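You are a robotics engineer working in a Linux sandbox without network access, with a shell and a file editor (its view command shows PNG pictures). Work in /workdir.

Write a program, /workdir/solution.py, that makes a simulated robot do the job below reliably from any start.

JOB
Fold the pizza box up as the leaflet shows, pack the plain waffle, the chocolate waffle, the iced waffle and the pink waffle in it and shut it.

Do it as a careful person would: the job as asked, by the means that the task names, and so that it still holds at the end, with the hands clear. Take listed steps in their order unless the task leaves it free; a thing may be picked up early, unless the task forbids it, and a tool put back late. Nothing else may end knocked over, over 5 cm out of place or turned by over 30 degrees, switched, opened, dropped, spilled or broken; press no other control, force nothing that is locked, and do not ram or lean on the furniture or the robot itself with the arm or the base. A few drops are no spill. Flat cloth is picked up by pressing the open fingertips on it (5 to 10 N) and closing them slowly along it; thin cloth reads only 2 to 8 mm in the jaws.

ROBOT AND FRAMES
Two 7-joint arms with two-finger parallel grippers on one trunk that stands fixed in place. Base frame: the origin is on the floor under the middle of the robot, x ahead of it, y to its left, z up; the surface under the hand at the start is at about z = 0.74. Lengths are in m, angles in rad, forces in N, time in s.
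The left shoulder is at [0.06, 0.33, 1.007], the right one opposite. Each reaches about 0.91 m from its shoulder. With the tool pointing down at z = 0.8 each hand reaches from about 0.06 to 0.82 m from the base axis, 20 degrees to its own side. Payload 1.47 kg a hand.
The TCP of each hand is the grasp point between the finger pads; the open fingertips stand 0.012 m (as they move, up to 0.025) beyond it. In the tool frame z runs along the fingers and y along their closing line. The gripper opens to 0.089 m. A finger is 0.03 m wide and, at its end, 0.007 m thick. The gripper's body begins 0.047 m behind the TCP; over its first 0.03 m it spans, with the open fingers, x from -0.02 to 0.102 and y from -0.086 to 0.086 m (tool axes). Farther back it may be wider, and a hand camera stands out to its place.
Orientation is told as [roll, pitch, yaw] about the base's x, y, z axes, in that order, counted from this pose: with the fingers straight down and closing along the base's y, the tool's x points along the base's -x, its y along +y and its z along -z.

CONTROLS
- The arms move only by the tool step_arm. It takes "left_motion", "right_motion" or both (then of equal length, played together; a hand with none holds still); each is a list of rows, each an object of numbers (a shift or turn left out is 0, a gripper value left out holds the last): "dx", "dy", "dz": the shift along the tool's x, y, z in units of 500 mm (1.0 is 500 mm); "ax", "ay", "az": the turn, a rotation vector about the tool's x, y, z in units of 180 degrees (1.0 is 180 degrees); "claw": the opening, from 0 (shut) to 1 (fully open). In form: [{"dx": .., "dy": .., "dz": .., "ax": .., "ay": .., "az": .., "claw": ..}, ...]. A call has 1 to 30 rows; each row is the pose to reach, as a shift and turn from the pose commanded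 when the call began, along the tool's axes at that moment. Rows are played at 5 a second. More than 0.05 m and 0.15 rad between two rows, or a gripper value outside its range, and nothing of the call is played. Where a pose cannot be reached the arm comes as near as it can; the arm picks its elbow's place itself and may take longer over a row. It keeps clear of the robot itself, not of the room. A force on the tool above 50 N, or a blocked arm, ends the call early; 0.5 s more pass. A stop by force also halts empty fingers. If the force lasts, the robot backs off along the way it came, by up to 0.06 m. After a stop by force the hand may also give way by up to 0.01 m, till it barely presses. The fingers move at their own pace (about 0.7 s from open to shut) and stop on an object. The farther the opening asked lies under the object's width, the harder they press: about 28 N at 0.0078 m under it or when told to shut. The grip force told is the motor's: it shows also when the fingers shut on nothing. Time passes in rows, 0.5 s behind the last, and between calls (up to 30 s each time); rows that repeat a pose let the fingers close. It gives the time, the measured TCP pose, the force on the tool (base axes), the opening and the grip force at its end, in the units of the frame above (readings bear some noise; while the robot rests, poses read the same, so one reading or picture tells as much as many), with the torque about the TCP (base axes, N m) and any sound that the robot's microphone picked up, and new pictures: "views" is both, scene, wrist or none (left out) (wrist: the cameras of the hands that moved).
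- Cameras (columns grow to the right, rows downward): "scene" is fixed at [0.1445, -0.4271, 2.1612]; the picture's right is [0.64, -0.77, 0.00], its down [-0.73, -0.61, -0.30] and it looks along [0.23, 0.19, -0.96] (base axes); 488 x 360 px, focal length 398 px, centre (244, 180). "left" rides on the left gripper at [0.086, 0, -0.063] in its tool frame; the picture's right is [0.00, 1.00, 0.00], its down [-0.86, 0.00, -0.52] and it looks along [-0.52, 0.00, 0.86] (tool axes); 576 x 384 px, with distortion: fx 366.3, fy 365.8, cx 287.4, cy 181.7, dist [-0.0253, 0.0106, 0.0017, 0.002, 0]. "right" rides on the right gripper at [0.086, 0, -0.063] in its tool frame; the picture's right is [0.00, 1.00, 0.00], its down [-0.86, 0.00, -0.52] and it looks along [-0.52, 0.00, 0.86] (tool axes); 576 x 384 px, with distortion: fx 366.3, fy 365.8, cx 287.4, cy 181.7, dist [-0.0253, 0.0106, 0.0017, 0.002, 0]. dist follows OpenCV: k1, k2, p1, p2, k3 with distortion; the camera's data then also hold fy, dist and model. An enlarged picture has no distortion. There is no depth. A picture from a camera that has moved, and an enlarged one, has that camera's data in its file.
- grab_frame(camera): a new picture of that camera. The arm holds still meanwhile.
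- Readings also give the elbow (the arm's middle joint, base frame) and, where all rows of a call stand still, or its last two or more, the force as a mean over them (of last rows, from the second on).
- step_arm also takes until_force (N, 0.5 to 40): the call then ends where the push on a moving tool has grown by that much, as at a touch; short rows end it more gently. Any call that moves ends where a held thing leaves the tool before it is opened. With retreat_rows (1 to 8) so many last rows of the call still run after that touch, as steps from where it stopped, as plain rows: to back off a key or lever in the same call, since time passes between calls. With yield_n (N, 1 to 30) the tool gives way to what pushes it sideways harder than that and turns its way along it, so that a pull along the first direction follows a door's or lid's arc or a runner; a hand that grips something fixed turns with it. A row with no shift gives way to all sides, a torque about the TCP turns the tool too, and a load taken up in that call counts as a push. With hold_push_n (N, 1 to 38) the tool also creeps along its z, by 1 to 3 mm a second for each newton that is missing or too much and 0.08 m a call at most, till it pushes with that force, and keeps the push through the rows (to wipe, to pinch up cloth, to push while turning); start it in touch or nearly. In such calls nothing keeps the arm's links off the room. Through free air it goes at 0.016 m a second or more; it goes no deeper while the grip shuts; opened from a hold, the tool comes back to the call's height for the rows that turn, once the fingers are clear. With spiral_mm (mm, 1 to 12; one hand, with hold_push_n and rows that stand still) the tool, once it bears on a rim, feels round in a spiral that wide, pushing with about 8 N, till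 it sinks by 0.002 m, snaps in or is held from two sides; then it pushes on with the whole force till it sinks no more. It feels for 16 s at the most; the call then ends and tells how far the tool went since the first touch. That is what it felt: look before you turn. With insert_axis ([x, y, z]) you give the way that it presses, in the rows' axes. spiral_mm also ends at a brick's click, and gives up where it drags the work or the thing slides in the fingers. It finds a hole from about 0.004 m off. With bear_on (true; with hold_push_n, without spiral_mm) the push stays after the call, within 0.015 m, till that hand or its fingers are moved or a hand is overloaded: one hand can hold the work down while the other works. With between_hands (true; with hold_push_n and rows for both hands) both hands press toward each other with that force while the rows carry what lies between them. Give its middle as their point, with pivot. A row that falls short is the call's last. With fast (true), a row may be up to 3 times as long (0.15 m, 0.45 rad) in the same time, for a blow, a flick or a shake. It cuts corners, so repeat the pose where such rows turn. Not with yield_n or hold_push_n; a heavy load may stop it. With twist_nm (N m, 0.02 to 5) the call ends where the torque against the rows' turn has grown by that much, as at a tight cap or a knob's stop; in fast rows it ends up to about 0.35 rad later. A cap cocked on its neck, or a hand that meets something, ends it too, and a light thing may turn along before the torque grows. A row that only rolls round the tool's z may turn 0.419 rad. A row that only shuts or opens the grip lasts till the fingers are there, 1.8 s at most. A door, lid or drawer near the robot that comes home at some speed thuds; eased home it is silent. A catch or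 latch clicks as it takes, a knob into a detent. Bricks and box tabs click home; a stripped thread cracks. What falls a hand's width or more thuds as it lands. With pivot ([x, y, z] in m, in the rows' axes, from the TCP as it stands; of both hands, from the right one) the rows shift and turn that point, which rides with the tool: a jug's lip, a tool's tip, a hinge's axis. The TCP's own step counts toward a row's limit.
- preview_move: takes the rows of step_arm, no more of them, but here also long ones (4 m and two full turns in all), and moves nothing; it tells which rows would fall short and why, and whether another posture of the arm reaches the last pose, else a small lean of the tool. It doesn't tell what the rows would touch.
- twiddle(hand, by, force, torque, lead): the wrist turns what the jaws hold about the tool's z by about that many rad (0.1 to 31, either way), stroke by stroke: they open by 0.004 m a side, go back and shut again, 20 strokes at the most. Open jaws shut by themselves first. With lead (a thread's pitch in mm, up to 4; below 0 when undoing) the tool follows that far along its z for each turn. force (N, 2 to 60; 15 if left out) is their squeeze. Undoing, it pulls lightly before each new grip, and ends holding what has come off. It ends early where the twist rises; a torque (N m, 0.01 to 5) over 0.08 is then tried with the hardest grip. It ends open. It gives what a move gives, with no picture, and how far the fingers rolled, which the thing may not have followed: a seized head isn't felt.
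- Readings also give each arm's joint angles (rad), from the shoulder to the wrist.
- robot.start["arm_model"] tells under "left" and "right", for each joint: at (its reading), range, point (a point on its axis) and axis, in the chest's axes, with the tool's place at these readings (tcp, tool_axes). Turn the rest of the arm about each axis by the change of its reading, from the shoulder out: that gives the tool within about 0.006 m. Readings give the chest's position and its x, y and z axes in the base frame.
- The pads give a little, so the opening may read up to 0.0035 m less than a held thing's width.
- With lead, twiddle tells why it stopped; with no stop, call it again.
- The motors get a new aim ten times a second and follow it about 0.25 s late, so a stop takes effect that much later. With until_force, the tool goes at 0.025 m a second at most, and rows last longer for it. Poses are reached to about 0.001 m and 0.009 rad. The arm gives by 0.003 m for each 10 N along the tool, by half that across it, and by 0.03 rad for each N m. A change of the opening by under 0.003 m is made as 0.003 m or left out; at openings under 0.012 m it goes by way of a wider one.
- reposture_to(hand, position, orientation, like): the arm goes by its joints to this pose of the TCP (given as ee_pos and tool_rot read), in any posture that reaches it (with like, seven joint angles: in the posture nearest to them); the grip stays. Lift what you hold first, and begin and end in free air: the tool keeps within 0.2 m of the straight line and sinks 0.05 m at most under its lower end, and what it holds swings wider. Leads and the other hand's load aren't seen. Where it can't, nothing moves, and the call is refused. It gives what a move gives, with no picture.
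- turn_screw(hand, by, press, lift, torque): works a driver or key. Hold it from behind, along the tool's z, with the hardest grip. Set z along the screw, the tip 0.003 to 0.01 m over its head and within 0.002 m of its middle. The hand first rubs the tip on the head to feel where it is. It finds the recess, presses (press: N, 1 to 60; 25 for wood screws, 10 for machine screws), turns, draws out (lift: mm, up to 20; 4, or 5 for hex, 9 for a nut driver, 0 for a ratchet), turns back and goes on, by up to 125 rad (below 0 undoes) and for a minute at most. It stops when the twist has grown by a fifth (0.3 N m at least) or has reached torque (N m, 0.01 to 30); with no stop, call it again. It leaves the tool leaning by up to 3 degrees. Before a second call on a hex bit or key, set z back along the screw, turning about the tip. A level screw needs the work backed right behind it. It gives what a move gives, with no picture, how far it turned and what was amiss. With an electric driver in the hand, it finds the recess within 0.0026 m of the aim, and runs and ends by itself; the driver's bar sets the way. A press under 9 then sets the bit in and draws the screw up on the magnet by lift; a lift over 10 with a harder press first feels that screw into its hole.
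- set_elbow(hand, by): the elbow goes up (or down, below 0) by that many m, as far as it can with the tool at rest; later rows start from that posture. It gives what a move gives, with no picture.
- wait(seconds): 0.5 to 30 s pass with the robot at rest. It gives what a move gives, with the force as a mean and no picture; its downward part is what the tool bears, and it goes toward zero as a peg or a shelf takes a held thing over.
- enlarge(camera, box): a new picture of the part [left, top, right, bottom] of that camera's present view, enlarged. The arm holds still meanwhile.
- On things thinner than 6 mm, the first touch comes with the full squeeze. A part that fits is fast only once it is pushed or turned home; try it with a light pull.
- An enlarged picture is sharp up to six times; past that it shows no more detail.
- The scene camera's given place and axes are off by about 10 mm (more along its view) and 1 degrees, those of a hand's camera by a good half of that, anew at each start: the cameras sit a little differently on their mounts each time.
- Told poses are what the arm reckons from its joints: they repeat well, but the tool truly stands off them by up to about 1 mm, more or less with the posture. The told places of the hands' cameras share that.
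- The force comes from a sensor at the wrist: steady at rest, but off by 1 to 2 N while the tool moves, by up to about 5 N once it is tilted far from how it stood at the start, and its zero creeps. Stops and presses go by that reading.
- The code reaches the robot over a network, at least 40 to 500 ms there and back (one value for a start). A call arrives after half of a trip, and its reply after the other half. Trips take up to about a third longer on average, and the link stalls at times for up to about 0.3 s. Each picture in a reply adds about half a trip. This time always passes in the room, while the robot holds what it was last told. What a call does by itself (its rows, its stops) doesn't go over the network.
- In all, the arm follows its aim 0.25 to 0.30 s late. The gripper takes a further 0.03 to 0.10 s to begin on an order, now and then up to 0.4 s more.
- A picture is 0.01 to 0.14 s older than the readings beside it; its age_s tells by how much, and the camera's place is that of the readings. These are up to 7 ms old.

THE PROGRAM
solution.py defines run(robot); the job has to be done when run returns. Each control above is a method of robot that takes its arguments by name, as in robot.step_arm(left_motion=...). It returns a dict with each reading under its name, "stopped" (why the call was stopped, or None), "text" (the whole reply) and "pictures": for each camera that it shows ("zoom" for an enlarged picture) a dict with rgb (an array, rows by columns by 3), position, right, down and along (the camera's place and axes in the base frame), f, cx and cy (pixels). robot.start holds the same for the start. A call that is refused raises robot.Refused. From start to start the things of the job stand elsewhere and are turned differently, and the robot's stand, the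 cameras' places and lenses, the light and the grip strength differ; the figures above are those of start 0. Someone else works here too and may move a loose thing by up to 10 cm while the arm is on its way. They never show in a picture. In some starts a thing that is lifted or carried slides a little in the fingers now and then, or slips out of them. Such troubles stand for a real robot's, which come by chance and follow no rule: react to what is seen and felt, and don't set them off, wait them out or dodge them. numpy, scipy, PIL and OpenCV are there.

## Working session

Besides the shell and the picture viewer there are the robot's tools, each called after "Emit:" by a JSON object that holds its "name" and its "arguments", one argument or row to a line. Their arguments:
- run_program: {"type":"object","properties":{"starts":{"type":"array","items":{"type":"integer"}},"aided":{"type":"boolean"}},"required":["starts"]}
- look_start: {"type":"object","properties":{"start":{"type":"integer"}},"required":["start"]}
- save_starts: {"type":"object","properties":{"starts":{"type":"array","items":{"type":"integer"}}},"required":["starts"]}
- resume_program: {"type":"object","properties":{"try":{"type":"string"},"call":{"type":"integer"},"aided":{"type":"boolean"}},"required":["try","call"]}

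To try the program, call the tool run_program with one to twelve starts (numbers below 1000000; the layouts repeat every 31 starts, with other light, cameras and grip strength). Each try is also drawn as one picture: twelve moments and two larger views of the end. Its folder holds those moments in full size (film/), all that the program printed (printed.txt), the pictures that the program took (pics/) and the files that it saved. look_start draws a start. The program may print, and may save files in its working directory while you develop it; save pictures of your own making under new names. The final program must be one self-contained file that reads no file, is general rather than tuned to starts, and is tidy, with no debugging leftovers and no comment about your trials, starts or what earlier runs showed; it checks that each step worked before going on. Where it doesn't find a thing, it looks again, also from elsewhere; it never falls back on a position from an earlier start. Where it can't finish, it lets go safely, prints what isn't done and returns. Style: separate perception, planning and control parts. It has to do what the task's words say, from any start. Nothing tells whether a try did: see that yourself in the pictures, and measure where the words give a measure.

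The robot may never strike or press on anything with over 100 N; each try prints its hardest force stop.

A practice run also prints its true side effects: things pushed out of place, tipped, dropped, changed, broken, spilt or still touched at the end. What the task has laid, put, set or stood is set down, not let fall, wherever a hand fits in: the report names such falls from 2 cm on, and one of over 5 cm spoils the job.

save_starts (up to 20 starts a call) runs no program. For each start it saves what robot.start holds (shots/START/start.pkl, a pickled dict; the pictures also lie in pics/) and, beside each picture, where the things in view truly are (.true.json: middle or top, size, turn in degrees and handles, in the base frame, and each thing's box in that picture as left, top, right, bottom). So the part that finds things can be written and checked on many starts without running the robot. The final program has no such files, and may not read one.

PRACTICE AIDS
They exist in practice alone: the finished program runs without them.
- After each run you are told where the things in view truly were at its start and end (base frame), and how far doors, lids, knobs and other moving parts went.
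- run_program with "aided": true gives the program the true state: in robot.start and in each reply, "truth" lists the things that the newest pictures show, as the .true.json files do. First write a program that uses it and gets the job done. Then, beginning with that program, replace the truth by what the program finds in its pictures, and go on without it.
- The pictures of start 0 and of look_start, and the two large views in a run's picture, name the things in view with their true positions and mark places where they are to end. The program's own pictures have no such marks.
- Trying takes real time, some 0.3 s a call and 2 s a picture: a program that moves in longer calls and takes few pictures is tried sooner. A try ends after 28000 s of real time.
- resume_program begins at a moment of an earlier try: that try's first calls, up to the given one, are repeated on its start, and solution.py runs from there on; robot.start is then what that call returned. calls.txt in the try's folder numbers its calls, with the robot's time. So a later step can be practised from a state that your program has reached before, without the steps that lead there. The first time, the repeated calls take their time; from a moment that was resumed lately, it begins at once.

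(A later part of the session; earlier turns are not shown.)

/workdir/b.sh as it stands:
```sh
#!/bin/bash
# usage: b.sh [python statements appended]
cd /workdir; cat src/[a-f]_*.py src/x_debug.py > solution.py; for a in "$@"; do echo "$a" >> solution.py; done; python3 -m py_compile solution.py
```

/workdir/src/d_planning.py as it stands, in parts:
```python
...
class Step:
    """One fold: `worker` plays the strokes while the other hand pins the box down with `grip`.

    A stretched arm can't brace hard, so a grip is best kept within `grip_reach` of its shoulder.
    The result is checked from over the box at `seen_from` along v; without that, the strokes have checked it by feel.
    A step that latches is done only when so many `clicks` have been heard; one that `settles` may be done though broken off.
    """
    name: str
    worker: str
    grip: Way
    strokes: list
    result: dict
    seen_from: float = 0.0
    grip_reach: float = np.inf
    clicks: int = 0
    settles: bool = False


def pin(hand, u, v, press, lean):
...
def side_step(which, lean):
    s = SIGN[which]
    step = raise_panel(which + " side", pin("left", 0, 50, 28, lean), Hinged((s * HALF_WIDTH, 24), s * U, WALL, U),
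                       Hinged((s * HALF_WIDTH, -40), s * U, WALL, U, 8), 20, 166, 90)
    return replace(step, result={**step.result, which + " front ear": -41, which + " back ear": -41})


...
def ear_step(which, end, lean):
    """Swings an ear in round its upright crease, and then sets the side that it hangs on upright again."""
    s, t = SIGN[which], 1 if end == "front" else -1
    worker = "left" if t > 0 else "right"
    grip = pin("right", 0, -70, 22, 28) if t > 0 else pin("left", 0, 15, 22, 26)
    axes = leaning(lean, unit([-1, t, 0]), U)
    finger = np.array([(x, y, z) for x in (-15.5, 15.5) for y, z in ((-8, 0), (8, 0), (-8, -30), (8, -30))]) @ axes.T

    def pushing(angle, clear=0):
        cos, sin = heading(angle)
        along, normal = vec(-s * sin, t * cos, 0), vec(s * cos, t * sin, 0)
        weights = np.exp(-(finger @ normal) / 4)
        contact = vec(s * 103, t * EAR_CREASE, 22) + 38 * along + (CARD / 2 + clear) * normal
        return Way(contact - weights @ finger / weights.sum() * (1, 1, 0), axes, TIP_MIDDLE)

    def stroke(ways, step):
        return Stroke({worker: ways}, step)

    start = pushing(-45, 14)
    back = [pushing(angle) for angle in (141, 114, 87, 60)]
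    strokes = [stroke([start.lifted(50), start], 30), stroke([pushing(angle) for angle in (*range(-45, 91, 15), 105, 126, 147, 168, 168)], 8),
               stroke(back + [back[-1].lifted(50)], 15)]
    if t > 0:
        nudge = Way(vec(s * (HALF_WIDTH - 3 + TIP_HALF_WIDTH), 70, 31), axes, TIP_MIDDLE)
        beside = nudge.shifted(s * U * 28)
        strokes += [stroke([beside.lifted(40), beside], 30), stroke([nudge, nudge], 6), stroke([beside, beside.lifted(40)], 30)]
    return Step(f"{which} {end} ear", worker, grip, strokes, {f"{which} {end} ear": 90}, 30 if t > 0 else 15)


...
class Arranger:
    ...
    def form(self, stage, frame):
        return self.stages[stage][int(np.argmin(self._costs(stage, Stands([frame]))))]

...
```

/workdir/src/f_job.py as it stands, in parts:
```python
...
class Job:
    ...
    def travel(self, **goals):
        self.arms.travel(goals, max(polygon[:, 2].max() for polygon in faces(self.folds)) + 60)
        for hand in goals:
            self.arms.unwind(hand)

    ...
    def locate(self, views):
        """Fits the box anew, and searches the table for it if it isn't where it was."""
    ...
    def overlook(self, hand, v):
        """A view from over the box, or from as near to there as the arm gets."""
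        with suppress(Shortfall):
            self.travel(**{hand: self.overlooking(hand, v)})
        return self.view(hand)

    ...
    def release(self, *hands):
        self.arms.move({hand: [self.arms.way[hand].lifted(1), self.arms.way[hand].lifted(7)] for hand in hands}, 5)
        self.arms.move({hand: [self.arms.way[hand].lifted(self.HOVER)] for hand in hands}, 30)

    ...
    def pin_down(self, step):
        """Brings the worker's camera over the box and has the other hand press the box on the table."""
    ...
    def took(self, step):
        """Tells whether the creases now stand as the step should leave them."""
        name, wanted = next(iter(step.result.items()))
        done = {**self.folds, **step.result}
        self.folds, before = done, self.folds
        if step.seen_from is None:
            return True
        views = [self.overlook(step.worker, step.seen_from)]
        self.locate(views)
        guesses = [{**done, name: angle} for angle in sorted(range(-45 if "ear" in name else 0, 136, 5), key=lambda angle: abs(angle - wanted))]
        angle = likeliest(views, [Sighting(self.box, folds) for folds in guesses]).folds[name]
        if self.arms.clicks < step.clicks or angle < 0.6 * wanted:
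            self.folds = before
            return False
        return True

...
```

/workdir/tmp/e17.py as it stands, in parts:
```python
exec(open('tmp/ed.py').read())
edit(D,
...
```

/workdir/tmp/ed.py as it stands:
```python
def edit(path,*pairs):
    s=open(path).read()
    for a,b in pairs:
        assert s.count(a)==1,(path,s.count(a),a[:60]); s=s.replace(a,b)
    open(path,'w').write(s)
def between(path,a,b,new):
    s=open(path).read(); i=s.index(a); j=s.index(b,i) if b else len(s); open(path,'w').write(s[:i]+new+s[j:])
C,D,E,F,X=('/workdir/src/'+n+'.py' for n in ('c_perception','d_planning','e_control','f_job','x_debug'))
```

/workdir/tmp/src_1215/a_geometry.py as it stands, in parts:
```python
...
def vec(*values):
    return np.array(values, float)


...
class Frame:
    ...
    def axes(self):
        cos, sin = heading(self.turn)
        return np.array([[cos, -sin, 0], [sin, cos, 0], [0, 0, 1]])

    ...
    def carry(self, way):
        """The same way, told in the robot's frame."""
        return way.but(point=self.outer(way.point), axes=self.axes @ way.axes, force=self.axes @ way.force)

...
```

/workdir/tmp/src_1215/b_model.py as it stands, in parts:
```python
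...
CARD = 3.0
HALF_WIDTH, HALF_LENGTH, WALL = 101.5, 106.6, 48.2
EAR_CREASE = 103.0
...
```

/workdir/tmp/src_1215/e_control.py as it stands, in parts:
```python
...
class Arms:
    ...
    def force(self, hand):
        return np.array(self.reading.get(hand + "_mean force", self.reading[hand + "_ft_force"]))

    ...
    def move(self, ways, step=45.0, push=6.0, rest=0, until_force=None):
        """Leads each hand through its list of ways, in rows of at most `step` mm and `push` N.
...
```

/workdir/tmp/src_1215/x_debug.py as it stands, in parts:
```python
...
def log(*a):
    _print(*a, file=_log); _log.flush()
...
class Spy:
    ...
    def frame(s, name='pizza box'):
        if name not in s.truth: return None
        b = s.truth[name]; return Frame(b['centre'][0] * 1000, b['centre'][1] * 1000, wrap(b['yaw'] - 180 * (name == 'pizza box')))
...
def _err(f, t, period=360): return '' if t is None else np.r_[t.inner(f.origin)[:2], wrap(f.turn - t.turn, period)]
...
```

```bash
cd /workdir; cat > tmp/t_ear.py <<'E'
def TEST(job):
    step = job.arranger.form(2, job.box); grip = job.pin_down(step)
    def show(tag):
        SPY.grab_frame(camera='scene'); T = SPY.truth
        log(tag, {k: round(T['pizza box ' + k]['now'], 1) for k in ('right side', 'right front ear') if 'pizza box ' + k in SPY.fresh}, np.round(job.box.axes.T @ job.arms.force('left')), _err(SPY.frame(), job.box))
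    show('pinned')
    job.travel(left=job.box.carry(step.strokes[0].ways['left'][0]))
    for i, stroke in enumerate(step.strokes):
        ways = [job.box.carry(w) for w in stroke.ways['left']]
        for part in ([ways[:7], ways[7:9], ways[9:10], ways[10:11], ways[11:]] if i == 1 else [ways]):
            job.arms.move({'left': part, 'right': [grip] * len(part)}, stroke.step, push=3); show(f'stroke {i}')
    job.release('right'); job.overlook('left', 30); show('end')
E
./b.sh "RESUME='/workdir/runs/096_start1173/state_2.pkl'" "$(cat tmp/t_ear.py)"; for r in 1147 1149 1157 1158 1162 1174; do awk '/play near front ear/{getline; print $1}' runs/096_start$r/log.txt | head -1 | tr -d '#' | { read n; awk -v n=$n '$1==n-8{print}' runs/096_start$r/joints.txt | sed 's/\[[-0-9., ]*\] gap[^F]*//g' | cut -c1-110; }; done
```

```text
95 step_arm 208 | [487, -100, 788] F [0, 0, 0] | [470, -263, 765] F [-1, -1, 20]
95 step_arm 211 | [399, -42, 788] F [1, 0, 0] | [459, -196, 765] F [0, -1, 23]
95 step_arm 208 | [427, -103, 788] F [0, 2, -1] | [551, -213, 765] F [0, -1, 23]
135 step_arm 307 | [413, -109, 787] F [0, 0, 0] | [525, -232, 765] F [-1, 0, 22]
98 step_arm 242 | [462, -110, 788] F [0, 0, 0] | [554, -248, 765] F [-1, -1, 21]
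104 step_arm 227 | [469, -173, 788] F [0, 0, 1] | [547, -318, 765] F [0, 0, 22]
```

Emit:
{"name": "resume_program", "arguments": {
  "try": "096_start1173",
  "call": 101,
  "aided": true
}}

```text
start 1173: the program ran to its end; ended at 299 s after 34 calls; force stops 0; side effects: none; picture: runs/099_start1173/film.png
truly, at the start (base frame, m): pizza box middle [0.523, -0.247, 0.741], turned -164.0 degrees; plain waffle middle [0.533, 0.082, 0.757], turned -10.0 degrees; pizza box inside top [0.524, -0.248, 0.743], turned -164.0 degrees; chocolate waffle middle [0.447, 0.101, 0.757], turned -15.0 degrees; iced waffle middle [0.56, 0.204, 0.757], turned -17.0 degrees; pink waffle middle [0.475, 0.223, 0.757], turned -11.0 degrees; pizza box right front ear middle [0.367, -0.153, 0.741], turned to -0.0 degrees (shut 90.0, open 0.0); pizza box front wall middle [0.488, -0.121, 0.741], turned to -0.0 degrees (shut 90.0, open 0.0); pizza box wall top middle [0.481, -0.094, 0.741], turned to 0.0 degrees (shut 90.0, open 0.0); pizza box inner wall middle [0.474, -0.068, 0.741], turned to 0.0 degrees (shut 90.0, open 0.0); pizza box right side middle [0.402, -0.28, 0.741], turned to 0.0 degrees (shut 90.0, open 0.0); pizza box left front ear middle [0.609, -0.086, 0.741], turned to -0.0 degrees (shut 90.0, open 0.0); waffle board middle [0.504, 0.152, 0.744], turned -13.0 degrees; pizza box left side middle [0.644, -0.213, 0.741], turned to 0.0 degrees (shut 90.0, open 0.0); pizza box right back ear middle [0.437, -0.406, 0.741], turned to 0.0 degrees (shut 90.0, open 0.0); pizza box back wall middle [0.558, -0.373, 0.741], turned to -0.0 degrees (shut 90.0, open 0.0)
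truly, at the end (base frame, m): pizza box middle [0.504, -0.26, 0.741], turned 173.0 degrees; plain waffle middle [0.533, 0.082, 0.757], turned -10.0 degrees; pizza box inside top [0.504, -0.261, 0.743], turned 173.0 degrees; chocolate waffle middle [0.447, 0.101, 0.757], turned -15.0 degrees; iced waffle middle [0.56, 0.204, 0.757], turned -17.0 degrees; pink waffle middle [0.475, 0.223, 0.757], turned -11.0 degrees; pizza box back wall middle [0.488, -0.39, 0.742], turned to 0.0 degrees (shut 90.0, open 0.0); pizza box left side middle [0.606, -0.272, 0.766], turned to 88.5 degrees (shut 90.0, open 0.0); pizza box right side middle [0.403, -0.247, 0.766], turned to 88.8 degrees (shut 90.0, open 0.0); pizza box left back ear middle [0.607, -0.397, 0.765], turned to -39.8 degrees (shut 90.0, open 0.0); pizza box right back ear middle [0.371, -0.368, 0.765], turned to -39.9 degrees (shut 90.0, open 0.0); pizza box lid middle [0.473, -0.514, 0.742], turned to -0.0 degrees (shut 90.0, open 0.0); pizza box right front ear middle [0.445, -0.148, 0.766], turned to 88.3 degrees (shut 90.0, open 0.0); pizza box front wall middle [0.52, -0.13, 0.742], turned to 0.0 degrees (shut 90.0, open 0.0); pizza box left lid wing middle [0.587, -0.532, 0.742], turned to 0.1 degrees (shut 90.0, open 0.0); pizza box right lid wing middle [0.357, -0.503, 0.742], turned to 0.0 degrees (shut 90.0, open 0.0)
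truly, parts that move: pizza box right front ear turns from 90 (shut) to 0 (open) degrees: -0 at the start, -78.9 to 165.2 on the way, 88.3 at the end; pizza box front wall turns from 90 (shut) to 0 (open) degrees: -0 at the start, -0 to 0.1 on the way, 0 at the end; pizza box wall top turns from 90 (shut) to 0 (open) degrees: 0 at the start, 0 to 0 on the way, -0 at the end; pizza box inner wall turns from 90 (shut) to 0 (open) degrees: 0 at the start, 0 to 0 on the way, -0 at the end; pizza box right side turns from 90 (shut) to 0 (open) degrees: 0 at the start, 0 to 161.7 on the way, 88.8 at the end; pizza box left front ear turns from 90 (shut) to 0 (open) degrees: -0 at the start, -78.9 to 0.1 on the way, -39.8 at the end; pizza box left side turns from 90 (shut) to 0 (open) degrees: 0 at the start, 0 to 161.5 on the way, 88.5 at the end; pizza box right back ear turns from 90 (shut) to 0 (open) degrees: 0 at the start, -78.9 to 0 on the way, -39.9 at the end
```

```bash
cd /workdir; head -20 runs/099*/log.txt | cut -c1-150
```

```text
  #103 fit left [ 505.4 -260.4   -7. ] agr 0.70 err [ 1.5 -0.2 -0. ]
  #107 press right 22 -> 21.2 dz 0.2 [ 1.1  0.4 20.6]
  #108 fit left [ 505.5 -260.4   -7. ] agr 0.71 err [ 1.6 -0.2  0. ]
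pinned {'right side': 88.5} [-0. -0. -0.] [-1.6  0.2 -0. ]
stroke 0 {'right side': 88.5, 'right front ear': -39.9} [-1.  0.  0.] [-1.6  0.2 -0. ]
stroke 1 {'right side': 88.8, 'right front ear': 44.1} [-1.  0. -0.] [-1.6  0.2 -0. ]
stroke 1 {'right side': 90.1, 'right front ear': 83.8} [-0.  1.  0.] [-1.6  0.2 -0. ]
stroke 1 {'right side': 89.9, 'right front ear': 103.0} [-1.  1.  0.] [-1.6  0.2 -0. ]
stroke 1 {'right side': 89.0, 'right front ear': 112.0} [-0.  1.  0.] [-1.6  0.2 -0. ]
stroke 1 {'right side': 81.5, 'right front ear': 164.9} [0. 0. 0.] [-1.6  0.2 -0. ]
stroke 2 {'right side': 81.5, 'right front ear': 88.3} [-0. -0. -0.] [-1.6  0.2 -0. ]
stroke 3 {'right side': 81.5, 'right front ear': 88.3} [-0.  0.  0.] [-1.6  0.2 -0. ]
stroke 4 {'right side': 92.0, 'right front ear': 88.3} [-6.  2.  2.] [-1.6  0.2 -0. ]
stroke 5 {'right side': 88.8, 'right front ear': 88.3} [ 0. -0. -0.] [-1.6  0.2 -0. ]
end {'right side': 88.8, 'right front ear': 88.3} [-1.  0. -1.] [-1.6  0.2 -0. ]
end 298.1 fB=-40 nB=-40
```

```bash
cd /workdir; cat > tmp/e18.py <<'E'
exec(open('tmp/ed.py').read())
edit(D,
('''    """Swings an ear in round its upright crease, and then sets the side that it hangs on upright again."""''',
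'''    """Swings an ear in round its upright crease, and then sets the side that it hangs on upright again.

    While a front ear passes its tab slot, the finger rubs upward and toward the crease, so that the ear can't dip into it.
    """'''),
('''        contact = vec(s * 103, t * EAR_CREASE, 22) + 38 * along + (CARD / 2 + clear) * normal
''','''        radius = np.interp(angle, (60, 75, 90, 105, 126, 147), (50, 41, 27, 17, 30, 38)) if t > 0 else 38
        height = np.interp(angle, (45, 105, 147), (16, 28, 24)) if t > 0 else 22
        contact = vec(s * 103, t * EAR_CREASE, height) + radius * along + (CARD / 2 + clear) * normal
'''),
('-40), s * U, WALL, U, 8), 20, 166, 90)','-40), s * U, WALL, U, 8), 20, 163, 88)'),
('{f"{which} {end} ear": 90}, 30 if t > 0 else 15)','{f"{which} {end} ear": 90}, 30 if t > 0 else 15, snags=True)'),
('    settles: bool = False\n','    settles: bool = False\n    snags: bool = False\n'),
('''    A step that latches is done only when so many `clicks` have been heard; one that `settles` may be done though broken off.
''','''    A step that latches is done only when so many `clicks` have been heard; one that `settles` may be done though broken off.
    One that `snags` may only look done, and has failed if it has shoved the box along.
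'''))
edit(F,
('''        self.locate(views)
        guesses''','''        snagged = self.locate(views) > 8 and step.snags
        guesses'''),
('if self.arms.clicks < step.clicks or angle < 0.6 * wanted:','if snagged or self.arms.clicks < step.clicks or angle < (0.75 if step.snags else 0.6) * wanted:'))
E
python3 tmp/e18.py; ./b.sh "RESUME='/workdir/runs/096_start1173/state_2.pkl'" "$(cat tmp/t_ear.py)"
```

```text
(no output)
```

Emit:
{"name": "resume_program", "arguments": {
  "try": "096_start1173",
  "call": 101,
  "aided": true
}}

```text
start 1173: the program ran to its end; ended at 301 s after 34 calls; force stops 0; side effects: none; picture: runs/100_start1173/film.png
truly, at the start (base frame, m): pizza box middle [0.523, -0.247, 0.741], turned -164.0 degrees; plain waffle middle [0.533, 0.082, 0.757], turned -10.0 degrees; pizza box inside top [0.524, -0.248, 0.743], turned -164.0 degrees; chocolate waffle middle [0.447, 0.101, 0.757], turned -15.0 degrees; iced waffle middle [0.56, 0.204, 0.757], turned -17.0 degrees; pink waffle middle [0.475, 0.223, 0.757], turned -11.0 degrees; pizza box right front ear middle [0.367, -0.153, 0.741], turned to -0.0 degrees (shut 90.0, open 0.0); pizza box front wall middle [0.488, -0.121, 0.741], turned to -0.0 degrees (shut 90.0, open 0.0); pizza box wall top middle [0.481, -0.094, 0.741], turned to 0.0 degrees (shut 90.0, open 0.0); pizza box inner wall middle [0.474, -0.068, 0.741], turned to 0.0 degrees (shut 90.0, open 0.0); pizza box right side middle [0.402, -0.28, 0.741], turned to 0.0 degrees (shut 90.0, open 0.0); pizza box left front ear middle [0.609, -0.086, 0.741], turned to -0.0 degrees (shut 90.0, open 0.0); waffle board middle [0.504, 0.152, 0.744], turned -13.0 degrees; pizza box left side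 middle [0.644, -0.213, 0.741], turned to 0.0 degrees (shut 90.0, open 0.0); pizza box right back ear middle [0.437, -0.406, 0.741], turned to 0.0 degrees (shut 90.0, open 0.0); pizza box back wall middle [0.558, -0.373, 0.741], turned to -0.0 degrees (shut 90.0, open 0.0)
truly, at the end (base frame, m): pizza box middle [0.504, -0.26, 0.741], turned 173.0 degrees; plain waffle middle [0.533, 0.082, 0.757], turned -10.0 degrees; pizza box inside top [0.504, -0.262, 0.743], turned 173.0 degrees; chocolate waffle middle [0.447, 0.101, 0.757], turned -15.0 degrees; iced waffle middle [0.56, 0.204, 0.757], turned -17.0 degrees; pink waffle middle [0.475, 0.223, 0.757], turned -11.0 degrees; pizza box back wall middle [0.488, -0.39, 0.742], turned to 0.0 degrees (shut 90.0, open 0.0); pizza box left side middle [0.606, -0.272, 0.766], turned to 88.5 degrees (shut 90.0, open 0.0); pizza box right side middle [0.403, -0.247, 0.766], turned to 88.8 degrees (shut 90.0, open 0.0); pizza box left back ear middle [0.608, -0.397, 0.765], turned to -39.8 degrees (shut 90.0, open 0.0); pizza box right back ear middle [0.371, -0.368, 0.765], turned to -39.9 degrees (shut 90.0, open 0.0); pizza box lid middle [0.473, -0.514, 0.742], turned to -0.0 degrees (shut 90.0, open 0.0); pizza box right front ear middle [0.445, -0.147, 0.766], turned to 87.6 degrees (shut 90.0, open 0.0); pizza box front wall middle [0.52, -0.13, 0.742], turned to 0.0 degrees (shut 90.0, open 0.0); pizza box left lid wing middle [0.588, -0.532, 0.742], turned to 0.1 degrees (shut 90.0, open 0.0); pizza box right lid wing middle [0.357, -0.503, 0.742], turned to 0.0 degrees (shut 90.0, open 0.0)
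truly, parts that move: pizza box right front ear turns from 90 (shut) to 0 (open) degrees: -0 at the start, -39.9 to 163.9 on the way, 87.6 at the end; pizza box front wall turns from 90 (shut) to 0 (open) degrees: -0 at the start, -0 to -0 on the way, 0 at the end; pizza box wall top turns from 90 (shut) to 0 (open) degrees: 0 at the start, 0 to 0 on the way, -0 at the end; pizza box inner wall turns from 90 (shut) to 0 (open) degrees: 0 at the start, 0 to 0 on the way, -0 at the end; pizza box right side turns from 90 (shut) to 0 (open) degrees: 0 at the start, 0 to 92 on the way, 88.8 at the end; pizza box left front ear turns from 90 (shut) to 0 (open) degrees: -0 at the start, -39.8 to -0 on the way, -39.8 at the end; pizza box left side turns from 90 (shut) to 0 (open) degrees: 0 at the start, 0 to 88.5 on the way, 88.5 at the end; pizza box right back ear turns from 90 (shut) to 0 (open) degrees: 0 at the start, -39.9 to 0 on the way, -39.9 at the end
```

```bash
cd /workdir; tail -13 runs/100*/log.txt | cut -c1-150
```

```text
pinned {'right side': 88.5} [-0. -0. -0.] [-1.6  0.  -0. ]
stroke 0 {'right side': 88.5, 'right front ear': -39.9} [-0. -0.  0.] [-1.6  0.  -0. ]
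stroke 1 {'right side': 88.7, 'right front ear': 44.4} [-1.  0. -0.] [-1.6  0.  -0. ]
stroke 1 {'right side': 84.2, 'right front ear': 83.5} [-0.  1.  0.] [-1.6  0.  -0. ]
stroke 1 {'right side': 82.4, 'right front ear': 106.2} [-0.  1. -0.] [-1.6  0.  -0. ]
stroke 1 {'right side': 81.9, 'right front ear': 112.3} [-0.  1. -0.] [-1.6  0.  -0. ]
stroke 1 {'right side': 80.0, 'right front ear': 163.7} [0. 1. 0.] [-1.6  0.  -0. ]
stroke 2 {'right side': 80.0, 'right front ear': 87.6} [-0.  0. -0.] [-1.6  0.  -0. ]
stroke 3 {'right side': 80.0, 'right front ear': 87.6} [-0. -0.  0.] [-1.6  0.  -0. ]
stroke 4 {'right side': 92.0, 'right front ear': 87.6} [-6.  2.  2.] [-1.6  0.  -0. ]
stroke 5 {'right side': 88.8, 'right front ear': 87.6} [-0.  0. -0.] [-1.6  0.  -0. ]
end {'right side': 88.8, 'right front ear': 87.6} [-0.  0. -0.] [-1.6  0.  -0. ]
end 299.3 fB=-40 nB=-40
```

```bash
cd /workdir; wc -l src/*.py; cat b.sh mk.sh; ls runs | tail -5
```

```text
   158 src/a_geometry.py
   100 src/b_model.py
   431 src/c_perception.py
   636 src/d_planning.py
   238 src/e_control.py
   440 src/f_job.py
    29 src/t_survey.py
   110 src/x_debug.py
  2142 total
#!/bin/bash
# usage: b.sh [python statements appended]
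cd /workdir; cat src/[a-f]_*.py src/x_debug.py > solution.py; for a in "$@"; do echo "$a" >> solution.py; done; python3 -m py_compile solution.py
#!/bin/bash
cd /workdir; cat "$@" > solution.py; python3 -m py_compile solution.py
096_start1174
097_start1154
098_start1151
099_start1173
100_start1173
```

```bash
cd /workdir; cat src/a_geometry.py src/b_model.py
```

```text
"""Folds the pizza box as its leaflet shows, packs the four waffles in it and shuts it.

Lengths are in mm and angles in degrees, except where the robot itself is addressed.
The box's frame lies on the table under the middle of its base: v points to the front wall,
u across it (away from the robot). The parts: geometry, perception, planning, control, job.
"""
import itertools
import re
from collections import Counter
from contextlib import suppress
from dataclasses import dataclass, field, replace

import cv2
import numpy as np
from scipy import ndimage
from scipy.spatial.transform import Rotation

# ======================================================================== geometry

U, V, UP = np.eye(3)
ZERO = np.zeros(3)
TABLE_Z = 740.0
HANDS = ("left", "right")
OTHER = {"left": "right", "right": "left"}
SIDE = {"left": 1, "right": -1}
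FULL_GAP = 88.8
FINGERS_DOWN = np.diag([-1.0, 1.0, -1.0])


class Trouble(Exception):
    """A step did not go as it should."""


class Shortfall(Trouble):
    """An arm could not reach its aim, though nothing stopped it."""


def vec(*values):
    return np.array(values, float)


def unit(vector):
    return np.asarray(vector, float) / np.linalg.norm(vector)


def heading(angle):
    """The plane unit vector at that angle."""
    return vec(np.cos(np.radians(angle)), np.sin(np.radians(angle)))


def angle_of(vector):
    return np.degrees(np.arctan2(vector[1], vector[0]))


def wrap(angle, period=360.0):
    return (angle + period / 2) % period - period / 2


def turn_by(rotation_vector):
    return Rotation.from_rotvec(rotation_vector, degrees=True).as_matrix()


def turn_of(matrix):
    return Rotation.from_matrix(matrix).as_rotvec(degrees=True)


def tool_axes(along, camera_side):
    """Axes of a tool whose fingers point `along` and whose camera stands out to `camera_side`."""
    z = unit(along)
    x = unit(camera_side - z * (camera_side @ z))
    return np.column_stack([x, np.cross(z, x), z])


def leaning(lean, toward, camera_side):
    """Axes of a downward tool whose body leans by `lean` to the level direction `toward`."""
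    return tool_axes(-UP - np.tan(np.radians(lean)) * toward, camera_side)


def fingertip(gap):
    """How far the fingertips stand beyond the tool's centre point at that opening."""
    return np.sqrt(55.0 ** 2 - (gap / 2 - 9.0) ** 2) - 29.3


@dataclass(frozen=True)
class Way:
    """A hand's aim: the tool's point `tip` (tool axes) is at `point` and bears `force` (N) there."""
    point: np.ndarray
    axes: np.ndarray
    tip: np.ndarray = field(default_factory=ZERO.copy)
    gap: float = 0.0
    force: np.ndarray = field(default_factory=ZERO.copy)

    @property
    def tcp(self):
        return self.point - self.axes @ self.tip

    def but(self, **changes):
        return replace(self, **changes)

    def shifted(self, shift):
        return self.but(point=self.point + shift)

    def lifted(self, height):
        return self.but(point=self.point + UP * height, force=ZERO)

    def about(self, tip):
        return self.but(point=self.point + self.axes @ (tip - self.tip), tip=tip)

    def toward(self, goal, share):
        here = self.about(goal.tip)
        return Way(here.point + (goal.point - here.point) * share,
                   here.axes @ turn_by(turn_of(here.axes.T @ goal.axes) * share), goal.tip,
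                   here.gap + (goal.gap - here.gap) * share, here.force + (goal.force - here.force) * share)


@dataclass(frozen=True)
class Frame:
    """A place and a turn on the table."""
    x: float
    y: float
    turn: float

    @property
    def origin(self):
        return vec(self.x, self.y, TABLE_Z)

    @property
    def axes(self):
        cos, sin = heading(self.turn)
        return np.array([[cos, -sin, 0], [sin, cos, 0], [0, 0, 1]])

    def outer(self, points):
        return points @ self.axes.T + self.origin

    def inner(self, points):
        return (points - self.origin) @ self.axes

    def carry(self, way):
        """The same way, told in the robot's frame."""
        return way.but(point=self.outer(way.point), axes=self.axes @ way.axes, force=self.axes @ way.force)

    def place(self, inner):
        """A frame that is given within this one, told in the robot's frame."""
        return Frame(*self.outer(vec(inner.x, inner.y, 0))[:2], self.turn + inner.turn)

    def within(self, outer):
        """This frame, told within another."""
        return Frame(*outer.inner(self.origin)[:2], self.turn - outer.turn)

    def toward(self, goal, share):
        return Frame(self.x + (goal.x - self.x) * share, self.y + (goal.y - self.y) * share,
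                     self.turn + wrap(goal.turn - self.turn) * share)

    def apart(self, other):
        """The distance and the angle between two frames."""
        return np.hypot(self.x - other.x, self.y - other.y), abs(wrap(self.turn - other.turn))


# The blank, as it lies flat: creases and cut edges.
CARD = 3.0
HALF_WIDTH, HALF_LENGTH, WALL = 101.5, 106.6, 48.2
EAR_CREASE = 103.0
WALL_TOP, INNER_WALL = 6.7, 46.3
LID_HALF_WIDTH, LID_LENGTH, WING, FLAP = 97.2, 202.8, 39.7, 39.0
INNER_CREASE = HALF_LENGTH + WALL + WALL_TOP
LID_CREASE = -HALF_LENGTH - WALL
FLAP_CREASE = LID_CREASE - LID_LENGTH

# A waffle has three by five pockets; a topping leaves one end row bare. Its frame has u across it and v along it.
WAFFLES = ("plain", "chocolate", "iced", "pink")
WAFFLE_WIDTH, WAFFLE_LENGTH, WAFFLE_HEIGHT = 52.0, 78.0, 19.0
POCKET_PITCH = vec(16.0, 14.8)
BOARD_WIDTH, BOARD_LENGTH, BOARD_HEIGHT = 185.0, 270.0, 8.0


@dataclass(frozen=True)
class Panel:
    """A piece of the blank: what it hangs on, a point of that crease, the way out from it, its outline."""
    parent: str
    crease: tuple
    outward: np.ndarray
    outline: list


def _panels():
    def mirrored(half):
        return half + [(-u, v) for u, v in reversed(half)]

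    def strip(half_width, start, end):
        return mirrored([(half_width, start), (half_width, end)])

    inner_end = INNER_CREASE + INNER_WALL
    panels = {
        "base": Panel("", (0, 0), V, strip(HALF_WIDTH, -HALF_LENGTH, HALF_LENGTH)),
        "front wall": Panel("base", (0, HALF_LENGTH), V, strip(HALF_WIDTH, HALF_LENGTH, HALF_LENGTH + WALL)),
        "wall top": Panel("front wall", (0, HALF_LENGTH + WALL), V, strip(99, HALF_LENGTH + WALL, INNER_CREASE)),
        "inner wall": Panel("wall top", (0, INNER_CREASE), V, mirrored(
            [(99, INNER_CREASE), (96, inner_end), (73, inner_end), (70, inner_end + 3), (41, inner_end + 3), (38, inner_end)])),
        "back wall": Panel("base", (0, -HALF_LENGTH), -V, strip(HALF_WIDTH, LID_CREASE, -HALF_LENGTH)),
        "lid": Panel("back wall", (0, LID_CREASE), -V, strip(LID_HALF_WIDTH, FLAP_CREASE, LID_CREASE)),
        "flap": Panel("lid", (0, FLAP_CREASE), -V, mirrored([(92, FLAP_CREASE), (80, FLAP_CREASE - FLAP)])),
    }
    rim = HALF_WIDTH + WALL
    for name, s in (("far", 1), ("near", -1)):
        def sided(outline):
            return [(s * u, v) for u, v in outline]

        panels[name + " side"] = Panel("base", (s * HALF_WIDTH, 0), s * U, sided(
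            [(HALF_WIDTH, -EAR_CREASE), (rim, -EAR_CREASE), (rim, EAR_CREASE), (HALF_WIDTH, EAR_CREASE)]))
        for end, t, tip in ((" front ear", 1, 163.6), (" back ear", -1, 159.0)):
            panels[name + end] = Panel(name + " side", (0, t * EAR_CREASE), t * V, sided(
                [(103, t * EAR_CREASE), (148, t * EAR_CREASE), (148, t * (tip - 20)), (138, t * tip), (103, t * tip)]))
        panels[name + " wing"] = Panel("lid", (s * LID_HALF_WIDTH, 0), s * U, sided(
            [(LID_HALF_WIDTH, -160), (109, -164.5), (119.5, -175.5), (LID_HALF_WIDTH + WING, -205.5),
             (LID_HALF_WIDTH + WING, -335), (LID_HALF_WIDTH, -350.8)]))
    return panels


PANELS = _panels()


def placements(folds):
    """Each panel's turn and shift from its flat place, for the given crease angles."""
    placed = {"": (np.eye(3), ZERO)}
    for name, panel in PANELS.items():
        turn, shift = placed[panel.parent]
        if folds.get(name):
            pivot = vec(*panel.crease, CARD / 2)
            own = turn_by(np.cross(panel.outward, UP) * folds[name])
            turn, shift = turn @ own, turn @ (pivot - own @ pivot) + shift
        placed[name] = turn, shift
    return placed


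def at_height(outline, height):
    return np.column_stack([np.asarray(outline, float), np.full(len(outline), float(height))])


def rectangle(width, length, middle=0.0):
    return at_height([(a * width / 2, middle + b * length / 2) for a, b in ((1, 1), (-1, 1), (-1, -1), (1, -1))], 0)


def faces(folds):
    """Both faces of every panel, as polygons in the box's frame."""
    placed = placements(folds)
    return [at_height(panel.outline, z) @ placed[name][0].T + placed[name][1] for name, panel in PANELS.items() for z in (0, CARD)]


def along_outline(outline, spacing):
    """Points along a polygon, clear of its corners, and the direction at each."""
    points, directions = [], []
    for start, end in zip(np.array(outline, float), np.roll(outline, -1, axis=0)):
        count = int(np.linalg.norm(end - start) // spacing)
        points += [start + (end - start) * (k + 0.5) / count for k in range(count)]
        directions += [unit(end - start)] * count
    return np.array(points), np.array(directions)
```

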